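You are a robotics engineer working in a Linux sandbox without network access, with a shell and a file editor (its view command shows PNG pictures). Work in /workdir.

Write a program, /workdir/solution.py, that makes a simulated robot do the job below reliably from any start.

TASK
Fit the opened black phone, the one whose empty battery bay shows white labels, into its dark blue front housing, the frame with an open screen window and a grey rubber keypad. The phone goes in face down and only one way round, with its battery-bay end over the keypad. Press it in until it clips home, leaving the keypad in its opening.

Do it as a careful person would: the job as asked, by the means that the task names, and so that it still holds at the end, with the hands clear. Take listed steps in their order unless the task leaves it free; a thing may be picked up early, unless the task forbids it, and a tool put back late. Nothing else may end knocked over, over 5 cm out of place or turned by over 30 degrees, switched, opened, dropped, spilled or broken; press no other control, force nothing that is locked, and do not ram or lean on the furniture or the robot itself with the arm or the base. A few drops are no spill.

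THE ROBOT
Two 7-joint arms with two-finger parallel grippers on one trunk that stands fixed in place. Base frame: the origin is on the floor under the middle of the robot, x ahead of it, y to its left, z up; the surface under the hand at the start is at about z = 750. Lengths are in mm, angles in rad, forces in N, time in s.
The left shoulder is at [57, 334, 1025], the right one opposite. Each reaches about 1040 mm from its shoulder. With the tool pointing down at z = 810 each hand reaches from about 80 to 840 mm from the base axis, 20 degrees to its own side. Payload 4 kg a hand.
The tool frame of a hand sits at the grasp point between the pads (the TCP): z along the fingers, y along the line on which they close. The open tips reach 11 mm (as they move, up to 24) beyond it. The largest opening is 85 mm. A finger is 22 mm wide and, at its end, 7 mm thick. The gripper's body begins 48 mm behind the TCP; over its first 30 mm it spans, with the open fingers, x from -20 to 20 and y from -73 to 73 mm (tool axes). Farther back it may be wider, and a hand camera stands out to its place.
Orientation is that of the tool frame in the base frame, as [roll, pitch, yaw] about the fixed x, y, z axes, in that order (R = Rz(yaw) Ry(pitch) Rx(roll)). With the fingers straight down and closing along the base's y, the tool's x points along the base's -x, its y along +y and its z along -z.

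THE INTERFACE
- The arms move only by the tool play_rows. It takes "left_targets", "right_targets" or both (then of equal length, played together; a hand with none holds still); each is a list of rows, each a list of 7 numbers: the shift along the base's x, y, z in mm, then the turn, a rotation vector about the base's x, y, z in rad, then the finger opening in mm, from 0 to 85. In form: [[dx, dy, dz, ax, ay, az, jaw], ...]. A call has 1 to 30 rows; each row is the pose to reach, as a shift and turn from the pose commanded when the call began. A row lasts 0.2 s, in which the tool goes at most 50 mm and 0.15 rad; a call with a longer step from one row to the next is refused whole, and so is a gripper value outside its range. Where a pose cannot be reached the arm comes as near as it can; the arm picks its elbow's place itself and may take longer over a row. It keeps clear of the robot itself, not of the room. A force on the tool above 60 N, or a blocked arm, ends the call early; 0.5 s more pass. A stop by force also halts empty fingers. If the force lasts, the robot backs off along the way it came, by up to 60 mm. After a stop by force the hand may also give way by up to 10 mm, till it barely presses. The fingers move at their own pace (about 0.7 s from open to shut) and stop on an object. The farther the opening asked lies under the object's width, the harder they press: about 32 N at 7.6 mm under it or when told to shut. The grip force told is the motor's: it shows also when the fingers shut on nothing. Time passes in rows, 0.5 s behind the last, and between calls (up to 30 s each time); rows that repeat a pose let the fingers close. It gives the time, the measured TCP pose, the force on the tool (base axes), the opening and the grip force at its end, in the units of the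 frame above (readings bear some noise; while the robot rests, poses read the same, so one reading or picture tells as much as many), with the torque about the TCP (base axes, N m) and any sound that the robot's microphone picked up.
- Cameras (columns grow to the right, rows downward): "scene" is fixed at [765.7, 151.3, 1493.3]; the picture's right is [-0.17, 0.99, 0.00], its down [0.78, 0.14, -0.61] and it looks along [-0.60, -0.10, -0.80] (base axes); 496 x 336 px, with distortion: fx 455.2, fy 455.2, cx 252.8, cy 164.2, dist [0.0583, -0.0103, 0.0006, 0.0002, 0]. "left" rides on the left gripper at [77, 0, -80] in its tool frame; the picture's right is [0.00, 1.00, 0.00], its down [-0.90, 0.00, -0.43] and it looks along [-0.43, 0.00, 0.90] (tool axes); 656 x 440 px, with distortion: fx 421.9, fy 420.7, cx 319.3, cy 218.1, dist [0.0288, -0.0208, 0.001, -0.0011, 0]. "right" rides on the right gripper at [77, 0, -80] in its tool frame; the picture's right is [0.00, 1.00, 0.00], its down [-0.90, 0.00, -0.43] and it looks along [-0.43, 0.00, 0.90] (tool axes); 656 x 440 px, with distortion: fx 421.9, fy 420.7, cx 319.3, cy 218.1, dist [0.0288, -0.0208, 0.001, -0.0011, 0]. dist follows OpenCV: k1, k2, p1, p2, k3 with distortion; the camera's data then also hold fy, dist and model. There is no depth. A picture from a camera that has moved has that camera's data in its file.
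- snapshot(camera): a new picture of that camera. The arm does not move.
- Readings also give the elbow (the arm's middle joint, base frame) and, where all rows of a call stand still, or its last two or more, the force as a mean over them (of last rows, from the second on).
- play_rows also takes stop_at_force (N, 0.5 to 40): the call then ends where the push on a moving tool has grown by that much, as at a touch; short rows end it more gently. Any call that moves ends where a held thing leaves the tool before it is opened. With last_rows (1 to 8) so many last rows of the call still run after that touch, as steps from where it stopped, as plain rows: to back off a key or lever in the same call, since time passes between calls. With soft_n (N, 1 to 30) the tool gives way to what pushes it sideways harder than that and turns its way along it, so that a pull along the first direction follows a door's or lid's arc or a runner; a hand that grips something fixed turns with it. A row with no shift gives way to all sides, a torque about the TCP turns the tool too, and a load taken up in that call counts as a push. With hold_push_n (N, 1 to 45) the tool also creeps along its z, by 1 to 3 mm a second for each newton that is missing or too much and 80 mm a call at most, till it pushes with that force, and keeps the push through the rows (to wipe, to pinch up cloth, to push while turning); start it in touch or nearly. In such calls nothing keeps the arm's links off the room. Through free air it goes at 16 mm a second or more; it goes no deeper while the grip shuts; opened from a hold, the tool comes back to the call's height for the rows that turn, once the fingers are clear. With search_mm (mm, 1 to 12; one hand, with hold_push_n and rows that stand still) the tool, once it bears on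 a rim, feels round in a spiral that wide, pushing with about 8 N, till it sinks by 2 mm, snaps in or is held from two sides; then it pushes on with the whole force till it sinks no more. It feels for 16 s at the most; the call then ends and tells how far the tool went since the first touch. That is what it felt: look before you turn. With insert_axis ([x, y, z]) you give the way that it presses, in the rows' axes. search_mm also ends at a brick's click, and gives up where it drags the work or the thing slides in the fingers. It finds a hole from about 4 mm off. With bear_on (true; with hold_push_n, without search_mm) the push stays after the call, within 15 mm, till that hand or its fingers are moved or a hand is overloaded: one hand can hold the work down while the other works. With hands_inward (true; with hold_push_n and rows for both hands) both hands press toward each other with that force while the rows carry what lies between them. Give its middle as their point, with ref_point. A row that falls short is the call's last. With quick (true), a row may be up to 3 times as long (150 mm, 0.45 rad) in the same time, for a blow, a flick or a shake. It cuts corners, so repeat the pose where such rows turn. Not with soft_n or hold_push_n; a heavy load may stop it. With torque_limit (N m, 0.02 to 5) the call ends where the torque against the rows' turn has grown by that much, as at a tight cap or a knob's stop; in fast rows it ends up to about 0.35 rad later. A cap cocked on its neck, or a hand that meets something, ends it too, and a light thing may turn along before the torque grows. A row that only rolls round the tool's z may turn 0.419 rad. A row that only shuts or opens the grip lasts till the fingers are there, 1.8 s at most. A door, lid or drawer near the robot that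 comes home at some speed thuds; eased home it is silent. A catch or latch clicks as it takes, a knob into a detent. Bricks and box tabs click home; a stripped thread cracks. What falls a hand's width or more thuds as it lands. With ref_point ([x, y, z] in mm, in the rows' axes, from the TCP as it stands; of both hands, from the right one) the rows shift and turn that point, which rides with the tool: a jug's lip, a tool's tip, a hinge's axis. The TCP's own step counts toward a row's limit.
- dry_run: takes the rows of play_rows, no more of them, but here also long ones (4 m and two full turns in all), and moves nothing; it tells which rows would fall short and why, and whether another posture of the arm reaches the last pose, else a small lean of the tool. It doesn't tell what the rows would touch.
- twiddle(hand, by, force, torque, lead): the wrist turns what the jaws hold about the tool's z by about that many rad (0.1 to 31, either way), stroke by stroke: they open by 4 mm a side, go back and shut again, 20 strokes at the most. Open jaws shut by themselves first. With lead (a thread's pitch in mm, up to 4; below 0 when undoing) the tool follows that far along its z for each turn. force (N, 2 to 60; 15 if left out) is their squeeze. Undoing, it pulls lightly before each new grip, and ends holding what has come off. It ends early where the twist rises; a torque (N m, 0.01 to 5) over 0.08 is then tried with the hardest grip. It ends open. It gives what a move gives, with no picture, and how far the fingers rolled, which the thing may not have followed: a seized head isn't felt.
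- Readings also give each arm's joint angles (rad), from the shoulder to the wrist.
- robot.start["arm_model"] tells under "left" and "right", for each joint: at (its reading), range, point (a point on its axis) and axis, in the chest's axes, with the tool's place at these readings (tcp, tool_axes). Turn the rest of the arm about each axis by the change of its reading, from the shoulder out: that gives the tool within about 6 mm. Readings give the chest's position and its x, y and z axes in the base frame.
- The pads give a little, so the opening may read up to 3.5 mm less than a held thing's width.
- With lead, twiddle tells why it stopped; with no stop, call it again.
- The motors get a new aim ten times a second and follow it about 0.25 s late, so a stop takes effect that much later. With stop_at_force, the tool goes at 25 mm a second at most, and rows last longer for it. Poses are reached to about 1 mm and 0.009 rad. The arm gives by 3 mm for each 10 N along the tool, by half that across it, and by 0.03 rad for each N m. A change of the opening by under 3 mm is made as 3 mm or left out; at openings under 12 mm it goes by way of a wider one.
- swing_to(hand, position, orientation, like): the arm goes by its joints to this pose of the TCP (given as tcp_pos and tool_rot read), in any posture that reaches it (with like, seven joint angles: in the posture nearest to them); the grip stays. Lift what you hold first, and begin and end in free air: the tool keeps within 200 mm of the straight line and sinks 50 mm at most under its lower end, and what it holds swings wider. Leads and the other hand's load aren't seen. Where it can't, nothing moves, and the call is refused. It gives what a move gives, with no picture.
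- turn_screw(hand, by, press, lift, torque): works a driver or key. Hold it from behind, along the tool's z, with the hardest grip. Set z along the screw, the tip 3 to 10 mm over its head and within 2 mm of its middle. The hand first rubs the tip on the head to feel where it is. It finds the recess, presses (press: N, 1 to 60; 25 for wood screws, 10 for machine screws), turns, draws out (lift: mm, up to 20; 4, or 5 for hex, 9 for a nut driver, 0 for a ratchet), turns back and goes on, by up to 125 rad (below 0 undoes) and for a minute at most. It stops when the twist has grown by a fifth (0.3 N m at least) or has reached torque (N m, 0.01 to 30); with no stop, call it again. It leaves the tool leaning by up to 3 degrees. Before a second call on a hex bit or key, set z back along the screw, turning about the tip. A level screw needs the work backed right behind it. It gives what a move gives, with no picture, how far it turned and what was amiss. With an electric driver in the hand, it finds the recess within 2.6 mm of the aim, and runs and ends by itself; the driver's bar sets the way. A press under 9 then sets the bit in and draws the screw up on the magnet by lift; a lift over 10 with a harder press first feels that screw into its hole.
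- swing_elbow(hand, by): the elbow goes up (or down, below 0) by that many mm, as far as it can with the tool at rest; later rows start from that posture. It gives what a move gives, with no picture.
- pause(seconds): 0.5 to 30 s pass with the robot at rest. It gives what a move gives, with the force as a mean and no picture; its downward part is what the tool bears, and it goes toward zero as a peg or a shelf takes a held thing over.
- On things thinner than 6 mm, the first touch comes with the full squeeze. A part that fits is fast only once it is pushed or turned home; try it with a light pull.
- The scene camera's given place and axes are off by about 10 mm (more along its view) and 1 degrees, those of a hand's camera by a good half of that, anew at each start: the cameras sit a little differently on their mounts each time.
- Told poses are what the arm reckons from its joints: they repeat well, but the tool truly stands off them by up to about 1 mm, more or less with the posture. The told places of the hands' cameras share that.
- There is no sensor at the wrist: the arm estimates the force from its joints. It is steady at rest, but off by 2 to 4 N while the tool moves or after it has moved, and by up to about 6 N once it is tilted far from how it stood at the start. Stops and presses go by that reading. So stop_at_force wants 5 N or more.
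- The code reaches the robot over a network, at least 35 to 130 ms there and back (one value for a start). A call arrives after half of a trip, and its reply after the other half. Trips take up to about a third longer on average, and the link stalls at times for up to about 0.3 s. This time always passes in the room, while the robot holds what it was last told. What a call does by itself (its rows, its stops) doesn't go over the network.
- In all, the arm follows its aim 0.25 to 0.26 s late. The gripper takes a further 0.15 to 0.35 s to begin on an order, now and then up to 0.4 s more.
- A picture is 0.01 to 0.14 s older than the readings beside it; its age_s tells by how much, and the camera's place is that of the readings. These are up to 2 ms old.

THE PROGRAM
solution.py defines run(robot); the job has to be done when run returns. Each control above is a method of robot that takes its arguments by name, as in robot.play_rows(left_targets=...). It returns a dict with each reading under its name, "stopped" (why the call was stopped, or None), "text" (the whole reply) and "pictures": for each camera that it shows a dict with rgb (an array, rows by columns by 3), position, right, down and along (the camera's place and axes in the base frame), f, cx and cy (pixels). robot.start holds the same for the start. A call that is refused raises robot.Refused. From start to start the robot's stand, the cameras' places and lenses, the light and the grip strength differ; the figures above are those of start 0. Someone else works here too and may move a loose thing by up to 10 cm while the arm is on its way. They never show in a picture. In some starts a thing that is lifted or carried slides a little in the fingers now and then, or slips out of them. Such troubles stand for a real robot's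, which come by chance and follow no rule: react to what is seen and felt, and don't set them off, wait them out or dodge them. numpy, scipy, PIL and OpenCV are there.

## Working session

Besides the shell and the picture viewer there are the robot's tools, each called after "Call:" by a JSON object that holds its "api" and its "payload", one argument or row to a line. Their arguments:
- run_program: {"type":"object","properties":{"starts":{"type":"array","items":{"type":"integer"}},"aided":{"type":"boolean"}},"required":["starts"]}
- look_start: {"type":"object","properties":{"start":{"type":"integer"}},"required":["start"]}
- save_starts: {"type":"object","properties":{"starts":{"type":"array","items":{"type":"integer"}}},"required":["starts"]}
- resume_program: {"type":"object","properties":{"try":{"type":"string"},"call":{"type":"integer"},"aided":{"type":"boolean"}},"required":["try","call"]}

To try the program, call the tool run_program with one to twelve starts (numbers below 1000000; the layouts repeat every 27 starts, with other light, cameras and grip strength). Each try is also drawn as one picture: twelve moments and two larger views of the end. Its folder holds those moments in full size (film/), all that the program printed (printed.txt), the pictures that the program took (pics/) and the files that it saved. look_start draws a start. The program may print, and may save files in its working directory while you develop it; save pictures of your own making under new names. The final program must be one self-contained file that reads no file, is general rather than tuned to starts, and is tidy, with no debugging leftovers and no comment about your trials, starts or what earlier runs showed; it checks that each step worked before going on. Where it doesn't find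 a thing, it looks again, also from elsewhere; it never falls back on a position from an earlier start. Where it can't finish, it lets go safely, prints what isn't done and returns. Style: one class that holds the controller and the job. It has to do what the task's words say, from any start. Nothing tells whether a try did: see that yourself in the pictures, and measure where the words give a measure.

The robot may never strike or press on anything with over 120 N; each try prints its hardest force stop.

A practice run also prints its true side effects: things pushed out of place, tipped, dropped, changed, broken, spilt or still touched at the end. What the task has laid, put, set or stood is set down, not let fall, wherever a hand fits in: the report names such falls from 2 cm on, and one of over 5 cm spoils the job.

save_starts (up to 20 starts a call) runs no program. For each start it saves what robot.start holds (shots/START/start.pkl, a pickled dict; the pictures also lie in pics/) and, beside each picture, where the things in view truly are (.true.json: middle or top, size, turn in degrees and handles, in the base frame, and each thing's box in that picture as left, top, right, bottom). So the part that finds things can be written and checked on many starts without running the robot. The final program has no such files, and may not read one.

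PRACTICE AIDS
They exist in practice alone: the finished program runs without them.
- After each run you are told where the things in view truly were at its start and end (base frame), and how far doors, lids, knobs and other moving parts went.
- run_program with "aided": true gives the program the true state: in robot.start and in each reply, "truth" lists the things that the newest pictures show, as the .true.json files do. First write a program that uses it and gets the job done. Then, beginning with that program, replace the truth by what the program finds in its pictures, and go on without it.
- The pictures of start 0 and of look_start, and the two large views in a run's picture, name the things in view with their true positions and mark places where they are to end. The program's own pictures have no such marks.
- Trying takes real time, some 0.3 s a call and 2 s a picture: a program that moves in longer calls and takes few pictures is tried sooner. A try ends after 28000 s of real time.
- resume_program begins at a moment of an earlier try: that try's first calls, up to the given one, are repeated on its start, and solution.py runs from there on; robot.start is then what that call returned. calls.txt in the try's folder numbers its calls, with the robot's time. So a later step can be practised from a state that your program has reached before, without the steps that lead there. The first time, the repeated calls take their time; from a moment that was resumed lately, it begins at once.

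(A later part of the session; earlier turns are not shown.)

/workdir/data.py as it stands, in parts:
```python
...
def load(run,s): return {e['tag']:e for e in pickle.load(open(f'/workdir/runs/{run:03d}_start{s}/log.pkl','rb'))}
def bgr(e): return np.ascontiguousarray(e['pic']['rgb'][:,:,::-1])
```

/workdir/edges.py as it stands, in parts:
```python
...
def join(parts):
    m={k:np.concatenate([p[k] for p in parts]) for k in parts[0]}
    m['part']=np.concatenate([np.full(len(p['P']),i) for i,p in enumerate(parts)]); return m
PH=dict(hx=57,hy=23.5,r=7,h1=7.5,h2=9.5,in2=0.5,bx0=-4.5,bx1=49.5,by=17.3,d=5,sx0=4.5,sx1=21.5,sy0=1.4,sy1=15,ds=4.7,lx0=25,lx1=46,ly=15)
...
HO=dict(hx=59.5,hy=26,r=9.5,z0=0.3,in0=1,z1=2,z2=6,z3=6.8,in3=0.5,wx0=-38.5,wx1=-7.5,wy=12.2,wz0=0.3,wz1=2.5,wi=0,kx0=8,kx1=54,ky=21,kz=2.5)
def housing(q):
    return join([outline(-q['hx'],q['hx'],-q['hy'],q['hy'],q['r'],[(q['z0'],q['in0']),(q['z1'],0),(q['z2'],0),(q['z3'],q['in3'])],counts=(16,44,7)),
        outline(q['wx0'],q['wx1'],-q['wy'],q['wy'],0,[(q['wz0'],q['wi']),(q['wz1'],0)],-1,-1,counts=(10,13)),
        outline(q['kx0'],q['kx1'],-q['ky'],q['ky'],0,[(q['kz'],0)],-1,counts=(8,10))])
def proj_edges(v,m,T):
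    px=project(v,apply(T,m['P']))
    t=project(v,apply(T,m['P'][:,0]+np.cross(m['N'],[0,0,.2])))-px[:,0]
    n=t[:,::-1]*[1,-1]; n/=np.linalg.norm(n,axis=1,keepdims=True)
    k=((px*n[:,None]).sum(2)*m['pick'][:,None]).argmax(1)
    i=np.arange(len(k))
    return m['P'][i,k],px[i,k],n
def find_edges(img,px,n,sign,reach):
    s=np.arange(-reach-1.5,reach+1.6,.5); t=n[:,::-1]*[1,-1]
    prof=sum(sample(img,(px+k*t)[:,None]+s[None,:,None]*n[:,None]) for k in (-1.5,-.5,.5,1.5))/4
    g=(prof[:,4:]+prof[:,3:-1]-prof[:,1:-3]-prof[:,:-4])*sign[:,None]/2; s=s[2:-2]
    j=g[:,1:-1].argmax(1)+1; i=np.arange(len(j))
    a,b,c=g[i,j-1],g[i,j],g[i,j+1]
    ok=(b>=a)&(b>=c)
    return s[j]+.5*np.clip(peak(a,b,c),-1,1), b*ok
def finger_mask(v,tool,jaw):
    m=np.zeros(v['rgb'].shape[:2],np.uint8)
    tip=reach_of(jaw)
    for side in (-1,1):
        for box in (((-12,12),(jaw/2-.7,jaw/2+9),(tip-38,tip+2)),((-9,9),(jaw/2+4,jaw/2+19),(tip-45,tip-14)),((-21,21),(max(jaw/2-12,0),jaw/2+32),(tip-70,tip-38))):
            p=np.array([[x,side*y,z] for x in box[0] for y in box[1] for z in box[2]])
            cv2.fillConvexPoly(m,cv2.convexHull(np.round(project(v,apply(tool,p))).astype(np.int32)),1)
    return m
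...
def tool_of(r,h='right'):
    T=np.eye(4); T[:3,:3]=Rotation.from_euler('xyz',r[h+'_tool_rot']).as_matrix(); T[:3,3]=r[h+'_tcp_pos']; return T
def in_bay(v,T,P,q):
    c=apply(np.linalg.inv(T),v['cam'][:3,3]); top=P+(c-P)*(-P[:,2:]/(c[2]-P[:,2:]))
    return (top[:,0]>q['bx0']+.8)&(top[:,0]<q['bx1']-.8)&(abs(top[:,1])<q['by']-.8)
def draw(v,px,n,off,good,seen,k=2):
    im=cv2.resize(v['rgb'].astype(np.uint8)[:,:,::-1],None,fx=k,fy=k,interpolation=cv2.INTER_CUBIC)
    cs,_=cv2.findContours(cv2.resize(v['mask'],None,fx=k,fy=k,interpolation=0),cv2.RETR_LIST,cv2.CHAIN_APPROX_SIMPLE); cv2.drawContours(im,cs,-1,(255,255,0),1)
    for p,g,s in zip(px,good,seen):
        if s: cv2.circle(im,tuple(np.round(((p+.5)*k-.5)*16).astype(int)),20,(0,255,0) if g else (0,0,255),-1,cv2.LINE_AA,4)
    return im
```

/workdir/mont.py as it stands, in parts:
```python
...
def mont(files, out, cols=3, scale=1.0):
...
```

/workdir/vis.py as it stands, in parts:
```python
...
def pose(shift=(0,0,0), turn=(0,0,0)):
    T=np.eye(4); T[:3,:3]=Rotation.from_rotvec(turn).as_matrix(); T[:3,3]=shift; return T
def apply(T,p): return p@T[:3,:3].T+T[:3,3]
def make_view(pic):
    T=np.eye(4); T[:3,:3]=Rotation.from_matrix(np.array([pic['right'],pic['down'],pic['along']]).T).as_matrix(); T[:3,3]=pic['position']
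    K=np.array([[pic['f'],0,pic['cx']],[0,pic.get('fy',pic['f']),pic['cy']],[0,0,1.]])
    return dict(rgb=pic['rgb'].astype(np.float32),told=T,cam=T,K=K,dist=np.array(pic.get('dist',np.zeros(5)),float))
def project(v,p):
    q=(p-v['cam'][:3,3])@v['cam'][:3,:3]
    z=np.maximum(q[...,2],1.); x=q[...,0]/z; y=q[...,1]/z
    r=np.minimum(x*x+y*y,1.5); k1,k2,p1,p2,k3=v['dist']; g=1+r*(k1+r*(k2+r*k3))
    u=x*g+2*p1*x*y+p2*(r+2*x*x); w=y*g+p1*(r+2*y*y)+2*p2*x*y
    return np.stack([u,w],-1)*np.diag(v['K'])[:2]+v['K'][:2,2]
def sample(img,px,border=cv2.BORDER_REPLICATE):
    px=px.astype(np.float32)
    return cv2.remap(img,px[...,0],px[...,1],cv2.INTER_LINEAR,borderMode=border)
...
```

```bash
cd /workdir; cat base.py; cat data.py; cat mont.py; cat solution.py | tail -120; nproc; free -g
```

```text
import numpy as np, pickle, math
from scipy.spatial.transform import Rotation as Rot
def down(yaw=0.0, tilt=0.0, roll=0.0):
    return Rot.from_euler('z',yaw)*Rot.from_euler('y',tilt)*Rot.from_euler('x',roll)*Rot.from_euler('xyz',[np.pi,0,np.pi])
NAMES={'phone front housing':'H','rubber keypad':'K','opened keypad phone':'P'}
class A:
    def __init__(s,robot,hand):
        s.r=robot; s.h=hand; s.last=robot.start; s.jaw=85; s.sync(); s.log=[]; s.T={}
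    def sync(s):
        s.p=np.array(s.last[s.h+'_tcp_pos'],float); s.R=Rot.from_euler('xyz',s.last[s.h+'_tool_rot'])
    def go(s,p=None,R=None,jaw=None,step=40,hold=0,quiet=True,**kw):
        p=s.p if p is None else np.array(p,float); R=s.R if R is None else R
        if jaw is not None: s.jaw=jaw
        d=p-s.p; w=(R*s.R.inv()).as_rotvec()
        n=max(1,math.ceil(np.linalg.norm(d)/step),math.ceil(np.linalg.norm(w)/0.13))
        rows=[list(d*k/n)+list(w*k/n)+[s.jaw] for k in range(1,n+1)]
        rows+=[rows[-1]]*hold
        s.last=L=s.r.play_rows(**{s.h+'_targets':[[float(v) for v in r] for r in rows]},**kw)
        s.p=p; s.R=R
        if L['stopped']: s.sync()
        heard=[l for l in L['text'].split('\n') if l.startswith('heard')]
        if not quiet or L['stopped'] or heard: print('go',np.round(p,1),'->',L[s.h+'_tcp_pos'],L[s.h+'_tool_rot'],'F',L[s.h+'_contact_force'],'w',L[s.h+'_grip_width'],L[s.h+'_grip_force'],(L['stopped'] or '')[:70],heard,L.get('heard'))
        return L
    def snap(s,tag,cam=None):
        r=s.r.snapshot(camera=cam or s.h)
        ch=[]
        for th in r.get('truth') or []:
            if th['name'] in NAMES:
                k=NAMES[th['name']]; v=(th['centre'],th['yaw'],th['tilt'])
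                if s.T.get(k)!=v: ch.append((k,v))
                s.T[k]=v
        if ch: print(tag,'t=%.1f'%s.last['time'],ch)
        s.log.append(dict(tag=tag,pic=r['pictures'][cam or s.h],read={k:v for k,v in s.last.items() if k not in('pictures','truth')},truth=dict(s.T),cmd=(s.p.copy(),s.R.as_rotvec())))
        return r
    def save(s):
        pickle.dump(s.log,open('log.pkl','wb'))
    def at(s,k,dx=0,dy=0,z=800,yaw=0,tilt=0):
        c,a,_=s.T[k]; a=np.radians(a-90)
        return [c[0]+dx*np.cos(a)-dy*np.sin(a),c[1]+dx*np.sin(a)+dy*np.cos(a),z],down(a+yaw,tilt)
import pickle,glob,numpy as np,cv2
def load(run,s): return {e['tag']:e for e in pickle.load(open(f'/workdir/runs/{run:03d}_start{s}/log.pkl','rb'))}
def bgr(e): return np.ascontiguousarray(e['pic']['rgb'][:,:,::-1])
import sys, cv2, numpy as np
def mont(files, out, cols=3, scale=1.0):
    ims=[cv2.imread(f) if isinstance(f,str) else f for f in files]
    h=max(i.shape[0] for i in ims); w=max(i.shape[1] for i in ims)
    rows=(len(ims)+cols-1)//cols
    M=np.zeros((rows*h,cols*w,3),np.uint8)
    for k,i in enumerate(ims):
        M[(k//cols)*h:(k//cols)*h+i.shape[0],(k%cols)*w:(k%cols)*w+i.shape[1]]=i
    if scale!=1: M=cv2.resize(M,None,fx=scale,fy=scale,interpolation=cv2.INTER_CUBIC if scale>1 else cv2.INTER_AREA)
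    cv2.imwrite(out,M)
if __name__=='__main__':
    mont(sys.argv[4:],sys.argv[1],int(sys.argv[2]),float(sys.argv[3]))
import numpy as np, pickle, math
from scipy.spatial.transform import Rotation as Rot
def down(yaw=0.0, tilt=0.0, roll=0.0):
    return Rot.from_euler('z',yaw)*Rot.from_euler('y',tilt)*Rot.from_euler('x',roll)*Rot.from_euler('xyz',[np.pi,0,np.pi])
NAMES={'phone front housing':'H','rubber keypad':'K','opened keypad phone':'P'}
class A:
    def __init__(s,robot,hand):
        s.r=robot; s.h=hand; s.last=robot.start; s.jaw=85; s.sync(); s.log=[]; s.T={}
    def sync(s):
        s.p=np.array(s.last[s.h+'_tcp_pos'],float); s.R=Rot.from_euler('xyz',s.last[s.h+'_tool_rot'])
    def go(s,p=None,R=None,jaw=None,step=40,hold=0,quiet=True,**kw):
        p=s.p if p is None else np.array(p,float); R=s.R if R is None else R
        if jaw is not None: s.jaw=jaw
        d=p-s.p; w=(R*s.R.inv()).as_rotvec()
        n=max(1,math.ceil(np.linalg.norm(d)/step),math.ceil(np.linalg.norm(w)/0.13))
        rows=[list(d*k/n)+list(w*k/n)+[s.jaw] for k in range(1,n+1)]
        rows+=[rows[-1]]*hold
        s.last=L=s.r.play_rows(**{s.h+'_targets':[[float(v) for v in r] for r in rows]},**kw)
        s.p=p; s.R=R
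        if L['stopped']: s.sync()
        heard=[l for l in L['text'].split('\n') if l.startswith('heard')]
        if not quiet or L['stopped'] or heard: print('go',np.round(p,1),'->',L[s.h+'_tcp_pos'],L[s.h+'_tool_rot'],'F',L[s.h+'_contact_force'],'w',L[s.h+'_grip_width'],L[s.h+'_grip_force'],(L['stopped'] or '')[:70],heard,L.get('heard'))
        return L
    def snap(s,tag,cam=None):
        r=s.r.snapshot(camera=cam or s.h)
        ch=[]
        for th in r.get('truth') or []:
            if th['name'] in NAMES:
                k=NAMES[th['name']]; v=(th['centre'],th['yaw'],th['tilt'])
                if s.T.get(k)!=v: ch.append((k,v))
                s.T[k]=v
        if ch and tag[0] not in "hd": print(tag,'t=%.1f'%s.last['time'],ch)
        s.log.append(dict(tag=tag,pic=r['pictures'][cam or s.h],read={k:v for k,v in s.last.items() if k not in('pictures','truth')},truth=dict(s.T),cmd=(s.p.copy(),s.R.as_rotvec())))
        return r
    def save(s):
        pickle.dump(s.log,open('log.pkl','wb'))
    def at(s,k,dx=0,dy=0,z=800,yaw=0,tilt=0):
        c,a,_=s.T[k]; a=np.radians(a-90)
        return [c[0]+dx*np.cos(a)-dy*np.sin(a),c[1]+dx*np.sin(a)+dy*np.cos(a),z],down(a+yaw,tilt)
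def run(robot):
    l=A(robot,'left'); l.go([430,430,1050])
    a=A(robot,'right')
    def see(tag):
        a.last=robot.pause(seconds=0.5); a.snap(tag)
    a.go([a.p[0]-30,a.p[1]+20,1020],down())
    a.go([370,20,1020],down()); see('survey')
    m=(np.array(a.T['P'][0])+a.T['H'][0])/2
    a.go([m[0]-50,m[1],900],down()); see('c0')
    a.go([m[0]-60,m[1]-30,850],down(0.6)); see('c1')
    a.go([m[0]-60,m[1]+30,850],down(-0.6)); see('c2')
    a.go([m[0]-10,m[1],850],down(0,0.45)); see('c3')
    a.go([m[0]-90,m[1],850],down(0,-0.3)); see('c4')
    a.go([m[0],m[1],785],down(),jaw=47,hold=2); see('mid')
    a.go(a.p-[0,0,20],step=2,stop_at_force=6); a.last=robot.pause(seconds=0.5); print('TOUCH',a.last['right_tcp_pos'],a.last['right_contact_force']); a.snap('table')
    a.go([m[0],m[1],810],jaw=85)
    for k in 'HP':
        for n,(dx,dy,z,yaw,tilt) in enumerate([(0,0,810,0,0),(40,0,810,0,.45),(-40,0,810,0,-.2),(0,50,810,0,0),(0,-50,810,0,0),(-10,20,820,1.2,0),(-10,-20,820,-1.2,0),(0,0,850,0,0)]):
            a.go(*a.at(k,dx,dy,z,yaw,tilt)); see(k+str(n))
    a.go(*a.at('P',0,0,795),jaw=62,hold=2); see('P795')
    a.go(*a.at('P',0,0,778),step=10); see('P778')
    a.go(jaw=37,hold=5); see('grip')
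    L=a.go(a.p+[0,0,18],step=10); see('lift')
    if not L['stopped']:
        L=a.go(*a.at('H',0,-65,796),step=20); see('beside')
    if not L['stopped']:
        L=a.go(*a.at('H',0,0,796),step=20); see('over')
    rng=np.random.default_rng(int(a.T['H'][0][1]))
    for k in range(22):
        if a.last['right_grip_width']<44: break
        dx,dy=rng.uniform(-2,2,2)*([1,.2] if k%3==0 else [.2,1] if k%3==1 else [.5,.5])
        a.go(*a.at('H',dx,dy,788,rng.uniform(-.02,.02)*(k%3==2)),step=10); see('h%d'%k)
        a.go(a.p-[0,0,5.5],step=2); see('d%d'%k)
        a.go(a.p+[0,0,5.5],step=3)
    a.go(*a.at('H',0,0,788)); a.go(a.p-[0,0,6],step=2); a.go(jaw=62,hold=3)
    a.go([a.p[0],a.p[1],810]); see('after')
    a.save()
2
               total        used        free      shared  buff/cache   available
Mem:               3           0           3           0           0           3
Swap:              0           0           0
```

```bash
cd /workdir; cat > t6.py <<'E'
from data import *; from mont import mont
d=load(10,6)
print(list(d))
mont([bgr(d[k]) for k in ['survey','c0','H0','P0','P778','lift','beside','over','h0']],'tmp/a.png',3,0.8)
E
python t6.py
```

```text
['survey', 'c0', 'c1', 'c2', 'c3', 'c4', 'mid', 'table', 'H0', 'H1', 'H2', 'H3', 'H4', 'H5', 'H6', 'H7', 'P0', 'P1', 'P2', 'P3', 'P4', 'P5', 'P6', 'P7', 'P795', 'P778', 'grip', 'lift', 'beside', 'over', 'h0', 'd0', 'h1', 'd1', 'h2', 'd2', 'h3', 'd3', 'h4', 'd4', 'h5', 'd5', 'h6', 'd6', 'h7', 'd7', 'h8', 'd8', 'h9', 'd9', 'h10', 'd10', 'h11', 'd11', 'h12', 'd12', 'h13', 'd13', 'h14', 'd14', 'h15', 'd15', 'h16', 'd16', 'h17', 'd17', 'h18', 'd18', 'h19', 'd19', 'h20', 'd20', 'h21', 'd21', 'after']
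```

View /workdir/tmp/a.png

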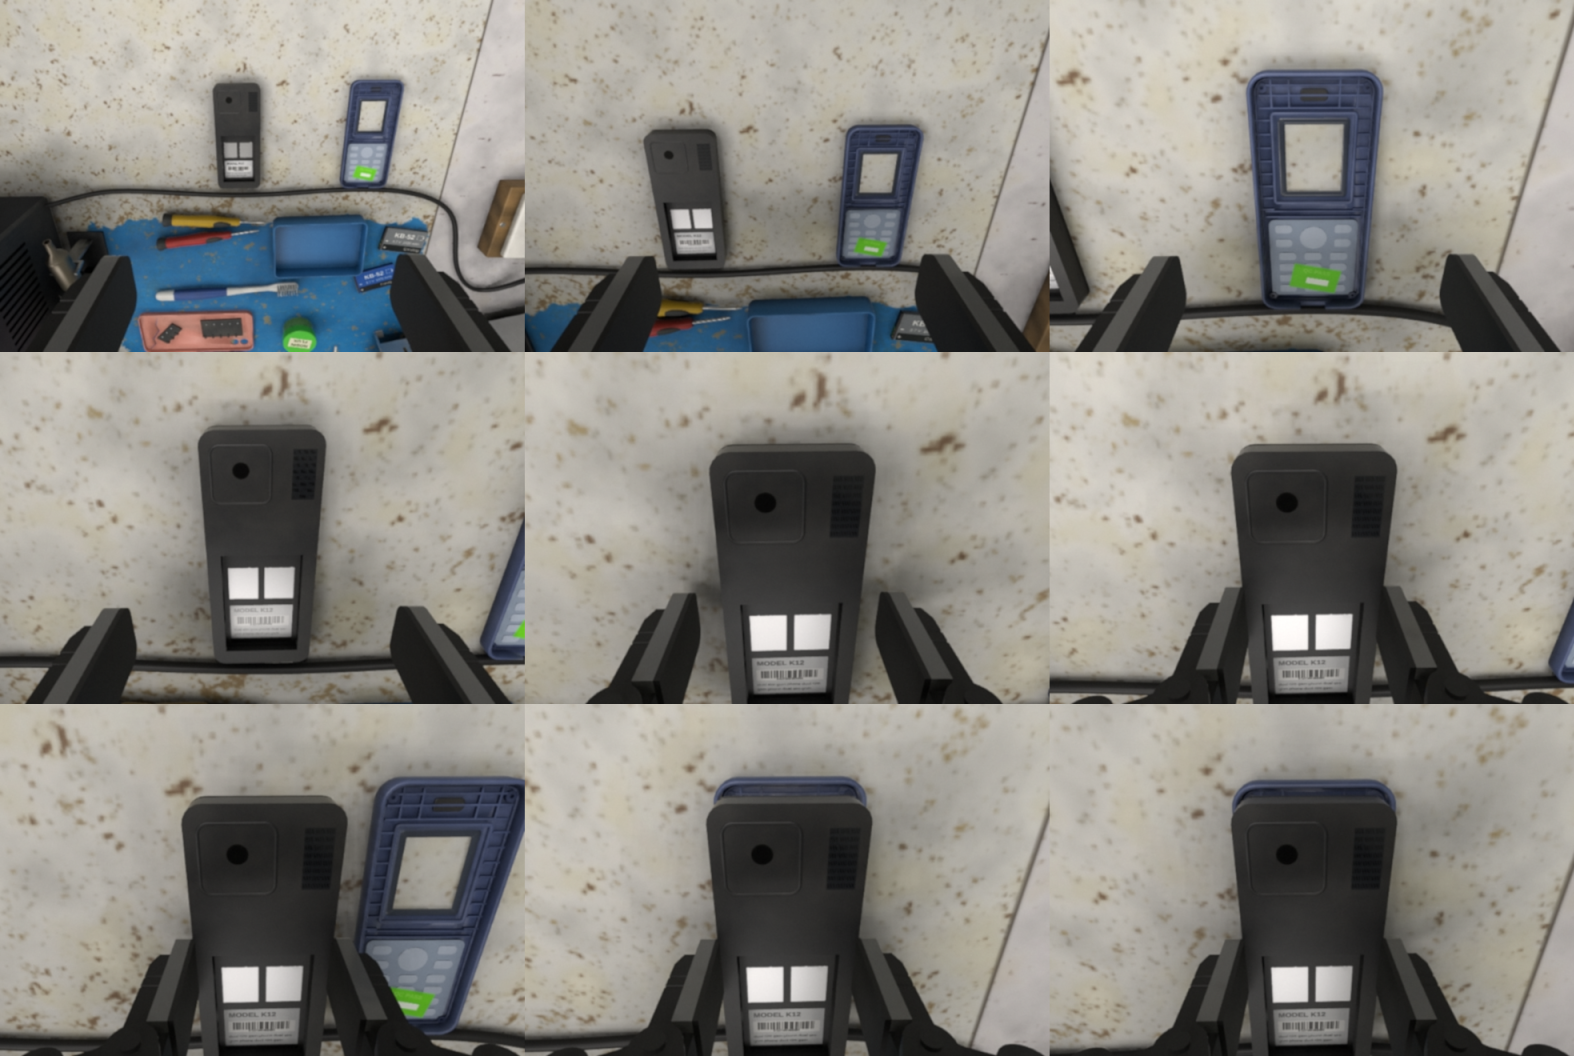

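```bash
cd /workdir; cat > fit.py <<'E'
from edges import *
from data import *
import pickle
def prep(e,fix):
    v=make_view(e['pic']); v['cam']=v['told']@fix
    v['tool']=tool_of(e['read']); v['jaw']=e['read']['right_grip_width']
    v['mask']=finger_mask(v,v['tool'],v['jaw'])
    rgb=v['rgb']; g=rgb.mean(2); pale=rgb[(g>np.percentile(g,60))&(g<np.percentile(g,90))]
    w=rgb/np.median(pale,0)
    w=cv2.GaussianBlur(w,(0,0),0.7)
    v['P']=np.ascontiguousarray(w[...,1]+0.0*(w[...,2]-w[...,0])); v['H']=np.ascontiguousarray(w[...,0])
    return v
def measure(v,kind,m,T,reach,q):
    P,px,n=proj_edges(v,m,T)
    h,w=v['mask'].shape
    seen=(px[:,0]>4)&(px[:,0]<w-5)&(px[:,1]>4)&(px[:,1]<h-5)
    seen&=sample(v['mask'],px[None])[0]==0
    if kind=='P':
        low=(m['part']>0)&(m['part']<4)
        seen&=~low|in_bay(v,T,P,q)
    off,st=find_edges(v[kind],px,n,m['sign'],reach)
    return P,px,n,off,st,seen
def fit(views,kind,m,T,sig,q,reaches=(10,6,3,2),parts=None):
    T0=T.copy(); x=np.zeros(7)
    for reach in reaches:
        obs=[]
        for v in views:
            P,px,n,off,st,seen=measure(v,kind,m,T,reach,q)
            good=seen&(st>0.06)
            if parts is not None: good&=np.isin(m['part'],parts)
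            obs.append((v,P[good],px[good]+n[good]*off[good,None],n[good],m['sign'][good],good))
        def res(x):
            T=T0@pose(x[:3],x[3:6])
            return np.concatenate([((project(v,apply(T,P))-e)*n).sum(1)+x[6]*s for v,P,e,n,s,_ in obs])
        for it in range(4):
            r=res(x); J=np.stack([(res(x+d)-r)/d.sum() for d in np.diag([.01,.01,.01,1e-4,1e-4,1e-4,.01])],1)
            w=1/(1+(r/(reach*.25))**2)/1.0
            A=J.T@(J*w[:,None])+np.diag(1/np.square(sig)); x=x-np.linalg.solve(A,J.T@(w*r)+x/np.square(sig))
        T=T0@pose(x[:3],x[3:6])
    return T,x,res(x),obs
def truthT(t,kind,z):
    c,a,_=t; return pose([c[0],c[1],z+(10.8 if kind=='P' else 0)],[0,0,np.radians(a-90)])
def show(v,kind,m,T,q,k=2):
    P,px,n,off,st,seen=measure(v,kind,m,T,2,q)
    return draw(v,px,n,off,(st>.06)&(abs(off)<1),seen,k)
def fmt(T): return np.round(T[:3,3],2),np.round(Rotation.from_matrix(T[:3,:3]).as_euler('xyz',degrees=True),2)
E
cat > t7.py <<'E'
from fit import *; from mont import mont
cal=pickle.load(open('tmp/cal10.pkl','rb'))
ims=[]
for s in [6]:
    d=load(10,s); fix,z=cal[s]
    for kind,q,f in (('P',PH,phone),('H',HO,housing)):
        vs=[prep(d[kind+str(i)],fix) for i in range(8)]
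        m=f(q); T=truthT(d[kind+'0']['truth'][kind],kind,z)
        T,x,r,obs=fit(vs,kind,m,T,[5,5,3,.05,.05,.1,.5],q,parts=[0])
        print(s,kind,fmt(T),x[6],np.std(r),len(r))
        for i in (0,1,3): ims.append(show(vs[i],kind,m,T,q)[:,300:1100])
mont(ims,'tmp/a.png',3,0.8)
E
python t7.py
```

```text
6 P (array([409.61,   0.85, 758.61]), array([-1.04, -0.02, -0.01])) 0.5690248718826968 0.672466375606451 862
6 H (array([409.69, 140.51, 748.18]), array([0.25, 0.63, 0.06])) 0.5467379942216527 0.6269669598542933 949
```

View /workdir/tmp/a.png

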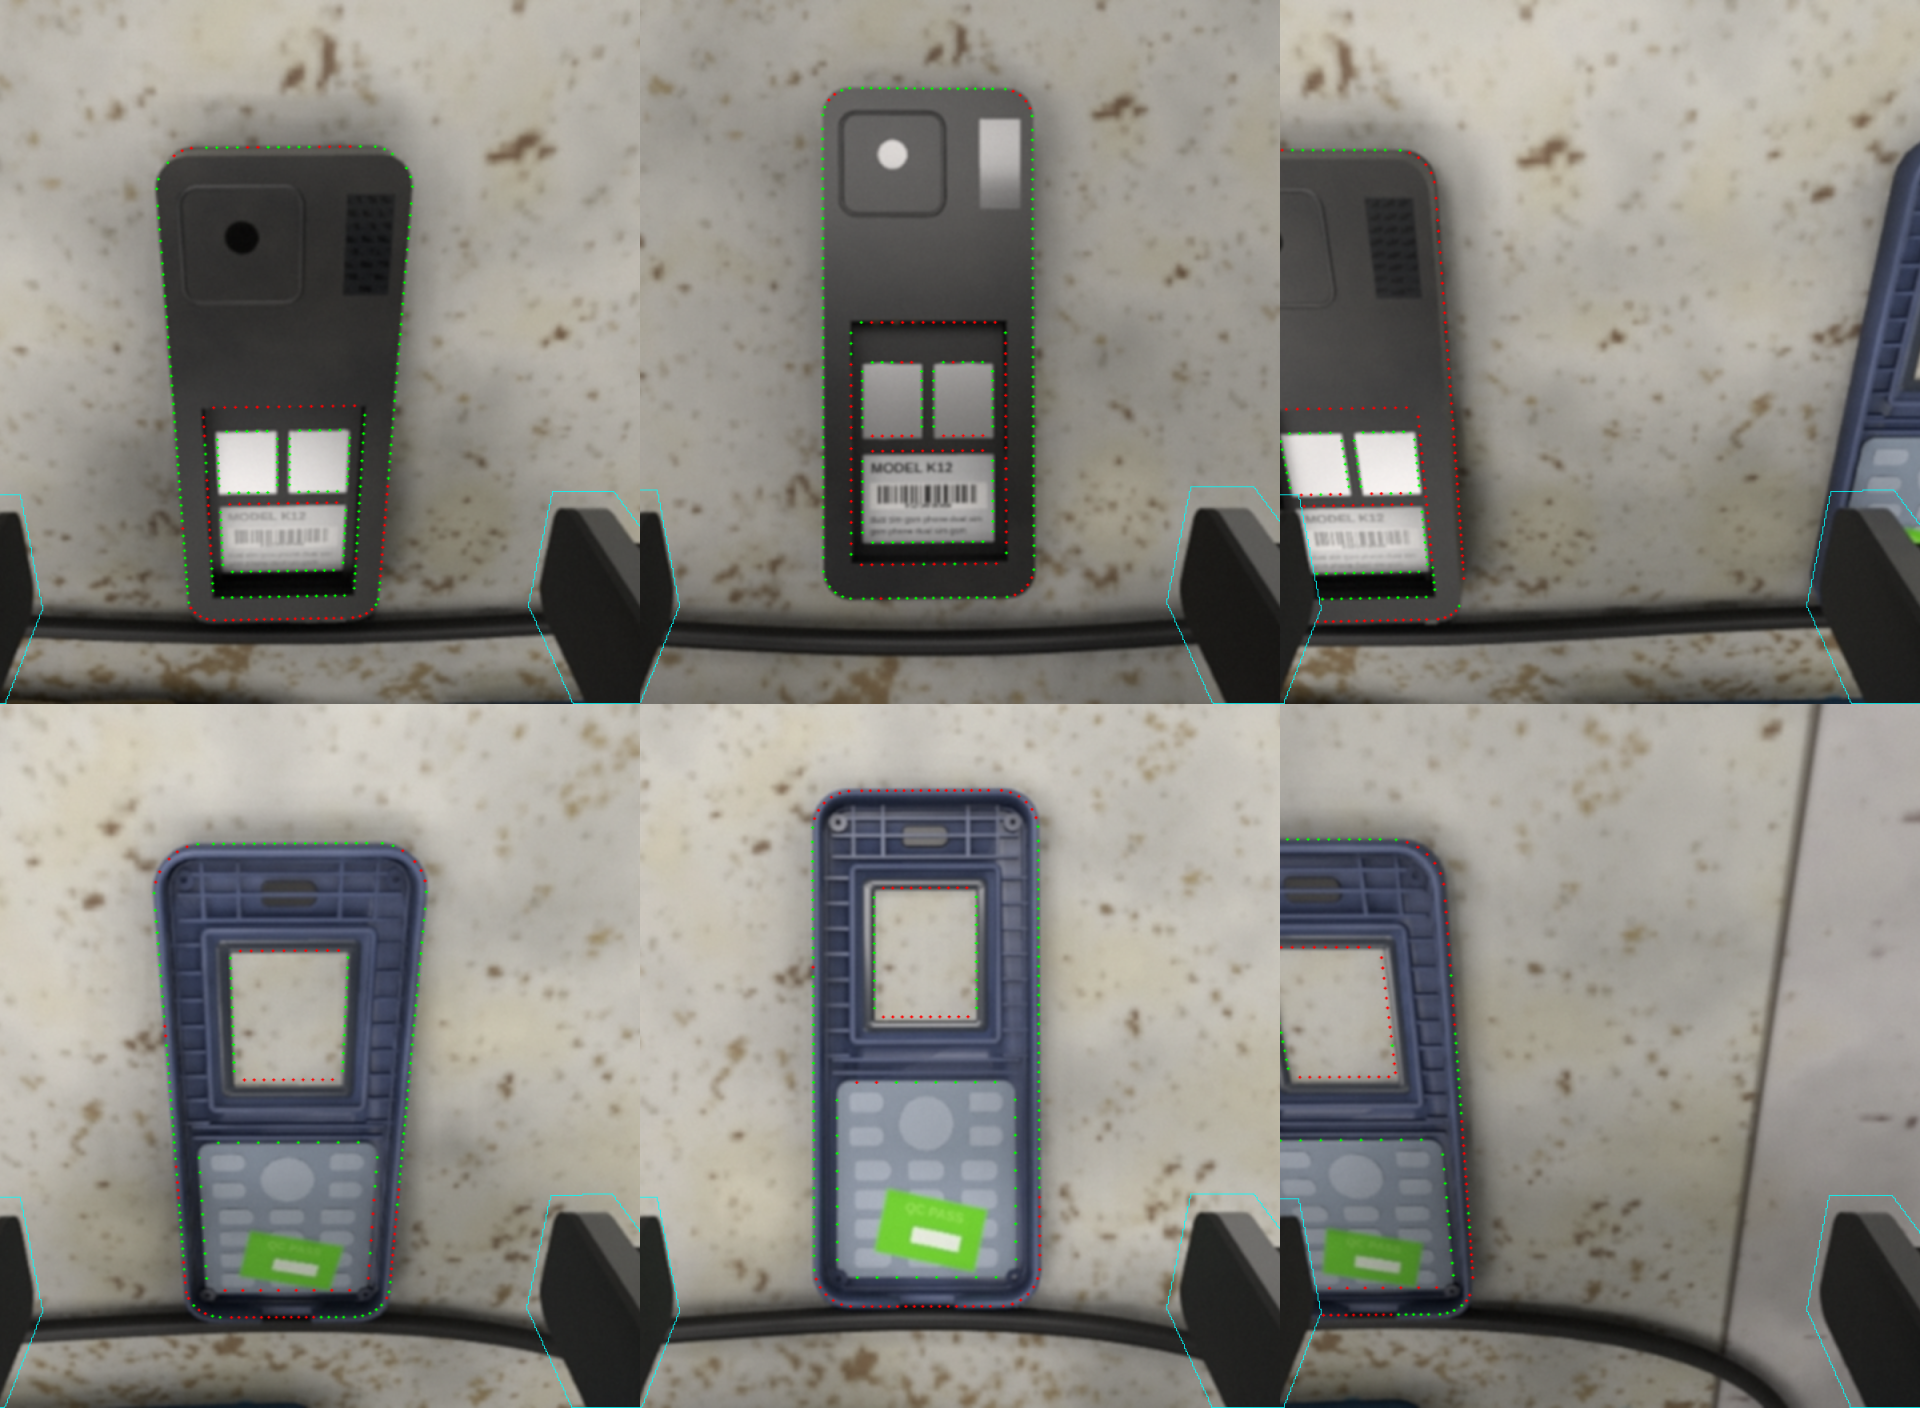

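```bash
cd /workdir; cat > t8.py <<'E'
from fit import *; from mont import mont
import sys
cal=pickle.load(open('tmp/cal10.pkl','rb'))
kind=sys.argv[1]
q,f=(dict(PH),phone) if kind=='P' else (dict(HO),housing)
free=dict(P='hx hy r h1 in2 bx0 bx1 by d sx0 sx1 sy0 sy1 ds lx0 lx1 ly',H='hx hy r in0 z1 z2 z3 in3 wx0 wx1 wy wz0 wz1 wi kx0 kx1 ky kz')[kind].split()
S={}
for s in cal:
    d=load(10,s); fix,z=cal[s]
    vs=[prep(d[kind+str(i)],fix) for i in range(8)]
    T=truthT(d[kind+'0']['truth'][kind],kind,z)
    T,x,r,obs=fit(vs,kind,f(q),T,[5,5,3,.05,.05,.1,.5] if kind=='P' else [5,5,.2,.001,.001,.1,.5],q,parts=[0])
    S[s]=dict(vs=vs,T=T,b=x[6],z=z,dv=np.zeros((8,3)))
q0=dict(q)
for reach in (4,3,2,2):
    m=f(q); obs=[]
    for si,(s,D) in enumerate(S.items()):
        for vi,v in enumerate(D['vs']):
            P,px,n,off,st,seen=measure(v,kind,m,pose(D['dv'][vi])@D['T'],reach,q); g=seen&(st>.06)
            obs.append((si,vi,v,g,px[g]+n[g]*off[g,None],n[g]))
    L=list(S.values()); nq=len(free)
    def res(x,prior=True):
        qq=dict(q); qq.update({k:q[k]+x[i] for i,k in enumerate(free)}); m=f(qq); out=[]; pr=[]
        for si,vi,v,g,e,n in obs:
            y=x[nq+31*si:nq+31*si+31]; D=L[si]; dv=D['dv'][vi]+y[7+3*vi:10+3*vi]
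            T=pose(dv)@D['T']@pose(y[:3],y[3:6])
            P,px,_=proj_edges(v,m,T)
            out.append(((px[g]-e)*n).sum(1)+(D['b']+y[6])*m['sign'][g])
            pr.append(dv/0.05)
            if vi==0 and kind=='H':
                Tn=D['T']@pose(y[:3],y[3:6]); pr.append([(Tn[2,3]-D['z'])/.02,Tn[2,0]/.0002,Tn[2,1]/.0002])
        pr.append([(qq[k]-q0[k])/.5 for k in free])
        return np.concatenate(out),np.concatenate(pr)
    x=np.zeros(nq+31*len(L)); r,p=res(x)
    J=[]
    for i in range(len(x)):
        h=1e-4 if i>=nq and (i-nq)%31 in(3,4,5) else .01
        d=np.zeros(len(x)); d[i]=h; r2,p2=res(d); J.append(np.r_[r2-r,p2-p]/h)
    J=np.array(J).T; R=np.r_[r,p]
    for it in range(5):
        rr=(R+J@x)[:len(r)]; w=np.r_[1/(1+(rr/.5)**2),np.ones(len(p))]
        x=-np.linalg.solve(J.T@(J*w[:,None])+1e-6*np.eye(len(x)),J.T@(w*R))
    for i,k in enumerate(free): q[k]=round(float(q[k]+x[i]),2)
    for si,D in enumerate(L):
        y=x[nq+31*si:nq+31*si+31]; D['T']=D['T']@pose(y[:3],y[3:6]); D['b']+=y[6]; D['dv']+=y[7:].reshape(8,3)
    print(reach,np.std(rr),np.median(abs(rr)),q)
for s,D in S.items(): print(s,fmt(D['T']),round(D['b'],2),round(D['z'],2),D['dv'].std(0).round(2))
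ims=[]
for s in (6,16):
    D=S[s]
    for i in (0,1,5): ims.append(show(D['vs'][i],kind,f(q),pose(D['dv'][i])@D['T'],q)[:,300:1100])
mont(ims,'tmp/a%s.png'%kind,3,0.8)
E
time python t8.py P; time python t8.py H
```

```text
4 0.47253052001306667 0.12537328161883787 {'hx': 57.03, 'hy': 23.54, 'r': 6.47, 'h1': 10.48, 'h2': 9.5, 'in2': -0.34, 'bx0': -4.95, 'bx1': 48.98, 'by': 17.51, 'd': 5.66, 'sx0': 4.9, 'sx1': 22.09, 'sy0': 1.43, 'sy1': 15.06, 'ds': 5.75, 'lx0': 25.87, 'lx1': 46.06, 'ly': 15.05}
3 0.28397389833948045 0.12239112416088585 {'hx': 57.01, 'hy': 23.54, 'r': 6.37, 'h1': 10.08, 'h2': 9.5, 'in2': -0.2, 'bx0': -4.95, 'bx1': 48.96, 'by': 17.5, 'd': 5.67, 'sx0': 4.89, 'sx1': 22.09, 'sy0': 1.43, 'sy1': 15.06, 'ds': 5.75, 'lx0': 25.86, 'lx1': 46.06, 'ly': 15.06}
2 0.25751974606082906 0.12171558059622033 {'hx': 57.01, 'hy': 23.54, 'r': 6.36, 'h1': 10.08, 'h2': 9.5, 'in2': -0.2, 'bx0': -4.95, 'bx1': 48.96, 'by': 17.5, 'd': 5.67, 'sx0': 4.89, 'sx1': 22.08, 'sy0': 1.43, 'sy1': 15.06, 'ds': 5.75, 'lx0': 25.86, 'lx1': 46.05, 'ly': 15.06}
2 0.25768071432061035 0.12193324604666363 {'hx': 57.01, 'hy': 23.54, 'r': 6.36, 'h1': 10.08, 'h2': 9.5, 'in2': -0.2, 'bx0': -4.95, 'bx1': 48.96, 'by': 17.5, 'd': 5.67, 'sx0': 4.89, 'sx1': 22.08, 'sy0': 1.43, 'sy1': 15.06, 'ds': 5.75, 'lx0': 25.86, 'lx1': 46.05, 'ly': 15.06}
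1 (array([410.02, -99.27, 759.76]), array([-1.17, -0.09, -0.13])) 0.04 748.92 [0.07 0.08 0.05]
6 (array([409.71,   0.82, 759.23]), array([-1.04, -0.01, -0.  ])) -0.18 748.51 [0.04 0.07 0.03]
8 (array([410.01, -49.59, 759.57]), array([-1.1 , -0.03,  0.09])) -0.05 748.68 [0.07 0.06 0.04]
16 (array([409.91, -50.25, 759.03]), array([-1.38, -0.07,  0.05])) -0.1 748.3 [0.04 0.06 0.02]
5 (array([409.81, -49.1 , 758.86]), array([-1.12, -0.  , -0.01])) 0.02 748.09 [0.06 0.06 0.02]
4 1.1317949995860126 0.23091527632294762 {'hx': 59.03, 'hy': 26.22, 'r': 8.71, 'z0': 0.3, 'in0': -0.1, 'z1': 1.31, 'z2': 6.48, 'z3': 7.49, 'in3': 0.65, 'wx0': -36.87, 'wx1': -5.9, 'wy': 12.02, 'wz0': 0.39, 'wz1': 1.04, 'wi': 0.01, 'kx0': 8.78, 'kx1': 54.45, 'ky': 20.79, 'kz': 2.45}
3 0.5714619568340129 0.21134620438305846 {'hx': 59.01, 'hy': 26.2, 'r': 8.57, 'z0': 0.3, 'in0': 0.21, 'z1': 2.0, 'z2': 6.37, 'z3': 7.4, 'in3': 0.67, 'wx0': -36.93, 'wx1': -5.75, 'wy': 12.12, 'wz0': 0.47, 'wz1': 1.13, 'wi': 0.06, 'kx0': 8.72, 'kx1': 54.57, 'ky': 20.87, 'kz': 2.48}
2 0.4439125765217926 0.20544104987230347 {'hx': 59.01, 'hy': 26.2, 'r': 8.59, 'z0': 0.3, 'in0': 0.21, 'z1': 2.44, 'z2': 6.38, 'z3': 7.26, 'in3': 0.59, 'wx0': -37.01, 'wx1': -5.71, 'wy': 12.17, 'wz0': 0.53, 'wz1': 1.29, 'wi': 0.13, 'kx0': 8.7, 'kx1': 54.56, 'ky': 20.88, 'kz': 2.48}
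2 0.44289508088409557 0.2060813302436556 {'hx': 59.01, 'hy': 26.2, 'r': 8.59, 'z0': 0.3, 'in0': 0.22, 'z1': 2.42, 'z2': 6.38, 'z3': 7.27, 'in3': 0.6, 'wx0': -37.01, 'wx1': -5.71, 'wy': 12.17, 'wz0': 0.53, 'wz1': 1.3, 'wi': 0.13, 'kx0': 8.7, 'kx1': 54.55, 'ky': 20.88, 'kz': 2.49}
1 (array([409.42,  40.51, 748.94]), array([ 0.  , -0.  , -0.14])) -0.08 748.92 [0.06 0.07 0.02]
6 (array([409.01, 140.46, 748.49]), array([ 0.  ,  0.  , -0.01])) -0.34 748.51 [0.06 0.07 0.04]
8 (array([409.19,  90.23, 748.69]), array([ 0.  , -0.  ,  0.07])) -0.19 748.68 [0.05 0.09 0.02]
16 (array([409.27,  89.44, 748.29]), array([ 0.  , -0.  ,  0.05])) -0.26 748.3 [0.05 0.06 0.03]
5 (array([409.08,  90.67, 748.08]), array([ 0.  , -0.  , -0.03])) -0.15 748.09 [0.04 0.06 0.02]
real	0m21.741s
user	0m21.906s
sys	0m0.671s

real	0m19.350s
user	0m19.786s
sys	0m0.444s
```

View /workdir/tmp/aH.png

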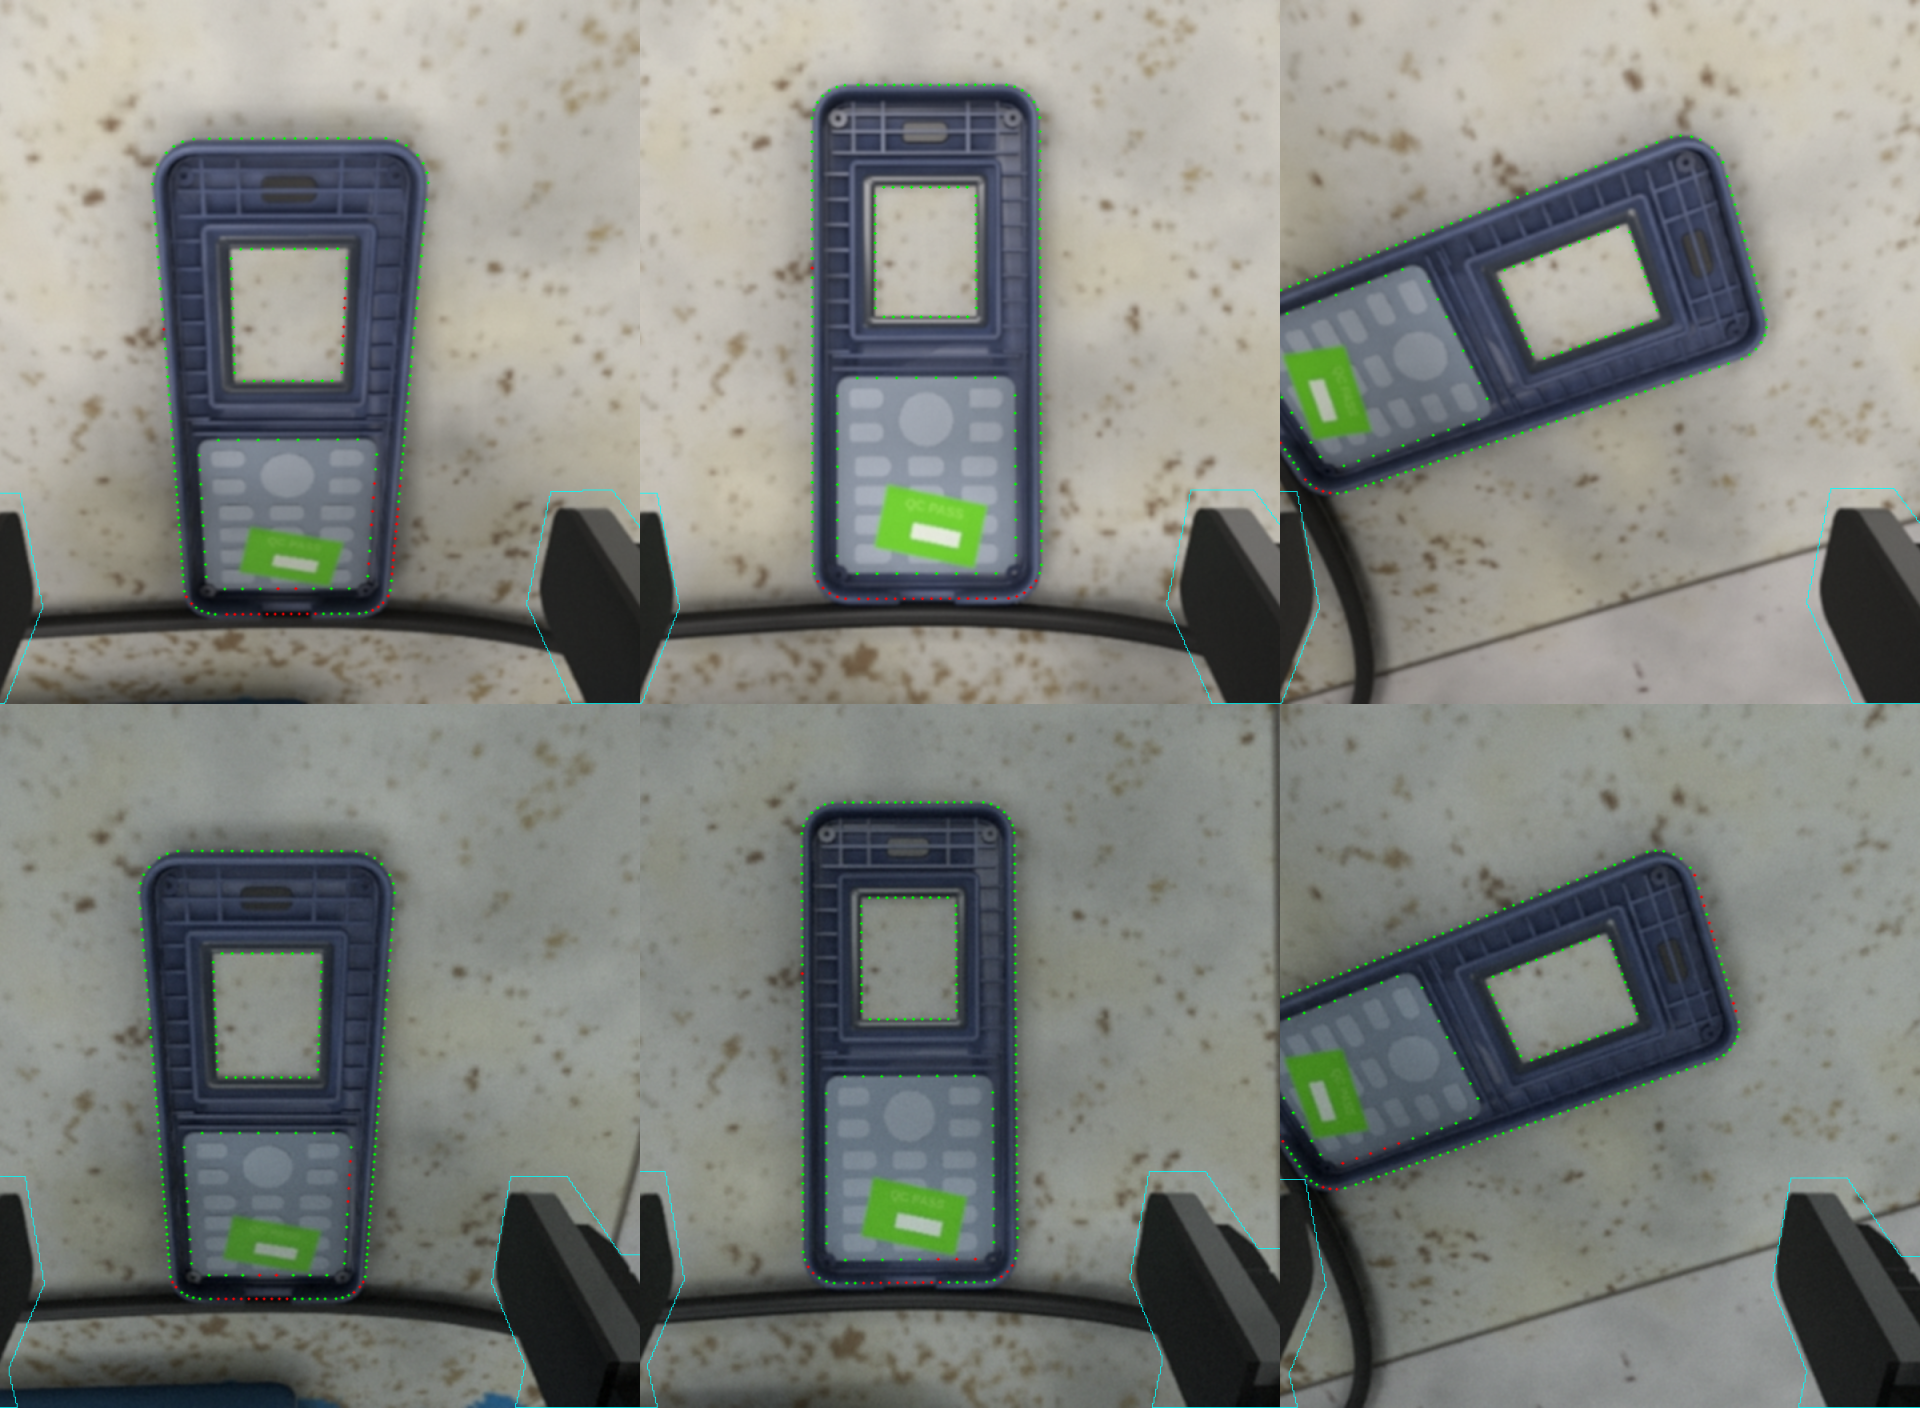

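```bash
cd /workdir; python - <<'E'
import re
s=open('edges.py').read()
s=re.sub(r"PH=dict\(.*\)","PH=dict(hx=57,hy=23.5,r=6.4,h1=10.1,h2=10.1,in2=0,bx0=-5,bx1=49,by=17.5,d=5.7,sx0=4.9,sx1=22.1,sy0=1.4,sy1=15.05,ds=5.7,lx0=25.9,lx1=46.05,ly=15.05)",s)
s=re.sub(r"HO=dict\(.*\)","HO=dict(hx=59.7,hy=26.2,r=8.8,z0=0.3,in0=.2,z1=2.4,z2=6.4,z3=7.3,in3=0.6,wx0=-37.7,wx1=-6.4,wy=12.2,wz0=0.5,wz1=1.3,wi=0.1,kx0=8,kx1=54,ky=21,kz=2.5)",s)
s=s.replace("def housing(q):\n    return join(","def housing(q):\n    m=housing0(q); k=~((m['part']!=1)&(m['N'][:,0]>0.1))\n    return {a:b[k] for a,b in m.items()}\ndef housing0(q):\n    return join(")
open('edges.py','w').write(s)
E
sed -i "s/H='hx hy r in0 z1 z2 z3 in3 wx0 wx1 wy wz0 wz1 wi kx0 kx1 ky kz'/H='hy r in0 z1 z2 z3 in3 wx0 wx1 wy wz0 wz1 wi kx0 ky kz'/" t8.py; python t8.py H
```

```text
4 0.8651681621814082 0.20056369223193127 {'hx': 59.7, 'hy': 26.16, 'r': 8.38, 'z0': 0.3, 'in0': 0.18, 'z1': 2.59, 'z2': 6.42, 'z3': 7.3, 'in3': 0.6, 'wx0': -37.7, 'wx1': -6.4, 'wy': 12.18, 'wz0': 0.42, 'wz1': 1.13, 'wi': 0.09, 'kx0': 7.98, 'kx1': 54, 'ky': 20.9, 'kz': 2.43}
3 0.470362913947855 0.1930389619506464 {'hx': 59.7, 'hy': 26.14, 'r': 8.37, 'z0': 0.3, 'in0': 0.2, 'z1': 2.43, 'z2': 6.39, 'z3': 7.3, 'in3': 0.6, 'wx0': -37.76, 'wx1': -6.41, 'wy': 12.2, 'wz0': 0.49, 'wz1': 1.12, 'wi': 0.1, 'kx0': 7.91, 'kx1': 54, 'ky': 20.94, 'kz': 2.43}
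2 0.3605544588630906 0.1911266052277196 {'hx': 59.7, 'hy': 26.12, 'r': 8.35, 'z0': 0.3, 'in0': 0.2, 'z1': 2.65, 'z2': 6.39, 'z3': 7.3, 'in3': 0.6, 'wx0': -37.79, 'wx1': -6.43, 'wy': 12.19, 'wz0': 0.52, 'wz1': 1.12, 'wi': 0.08, 'kx0': 7.87, 'kx1': 54, 'ky': 20.96, 'kz': 2.44}
2 0.36216348241741836 0.1904341460183499 {'hx': 59.7, 'hy': 26.12, 'r': 8.35, 'z0': 0.3, 'in0': 0.2, 'z1': 2.46, 'z2': 6.39, 'z3': 7.3, 'in3': 0.6, 'wx0': -37.79, 'wx1': -6.43, 'wy': 12.19, 'wz0': 0.52, 'wz1': 1.12, 'wi': 0.08, 'kx0': 7.87, 'kx1': 54, 'ky': 20.96, 'kz': 2.44}
1 (array([410.16,  40.51, 748.94]), array([ 0.  , -0.  , -0.14])) 0.1 748.92 [0.06 0.07 0.02]
6 (array([409.8 , 140.46, 748.5 ]), array([ 0.  , -0.  , -0.02])) -0.14 748.51 [0.06 0.07 0.03]
8 (array([409.95,  90.23, 748.69]), array([ 0.  , -0.  ,  0.07])) 0.02 748.68 [0.04 0.09 0.02]
16 (array([410.05,  89.44, 748.29]), array([ 0.  , -0.  ,  0.04])) -0.07 748.3 [0.05 0.06 0.02]
5 (array([409.86,  90.66, 748.08]), array([ 0.  , -0.  , -0.04])) 0.03 748.09 [0.03 0.06 0.02]
```

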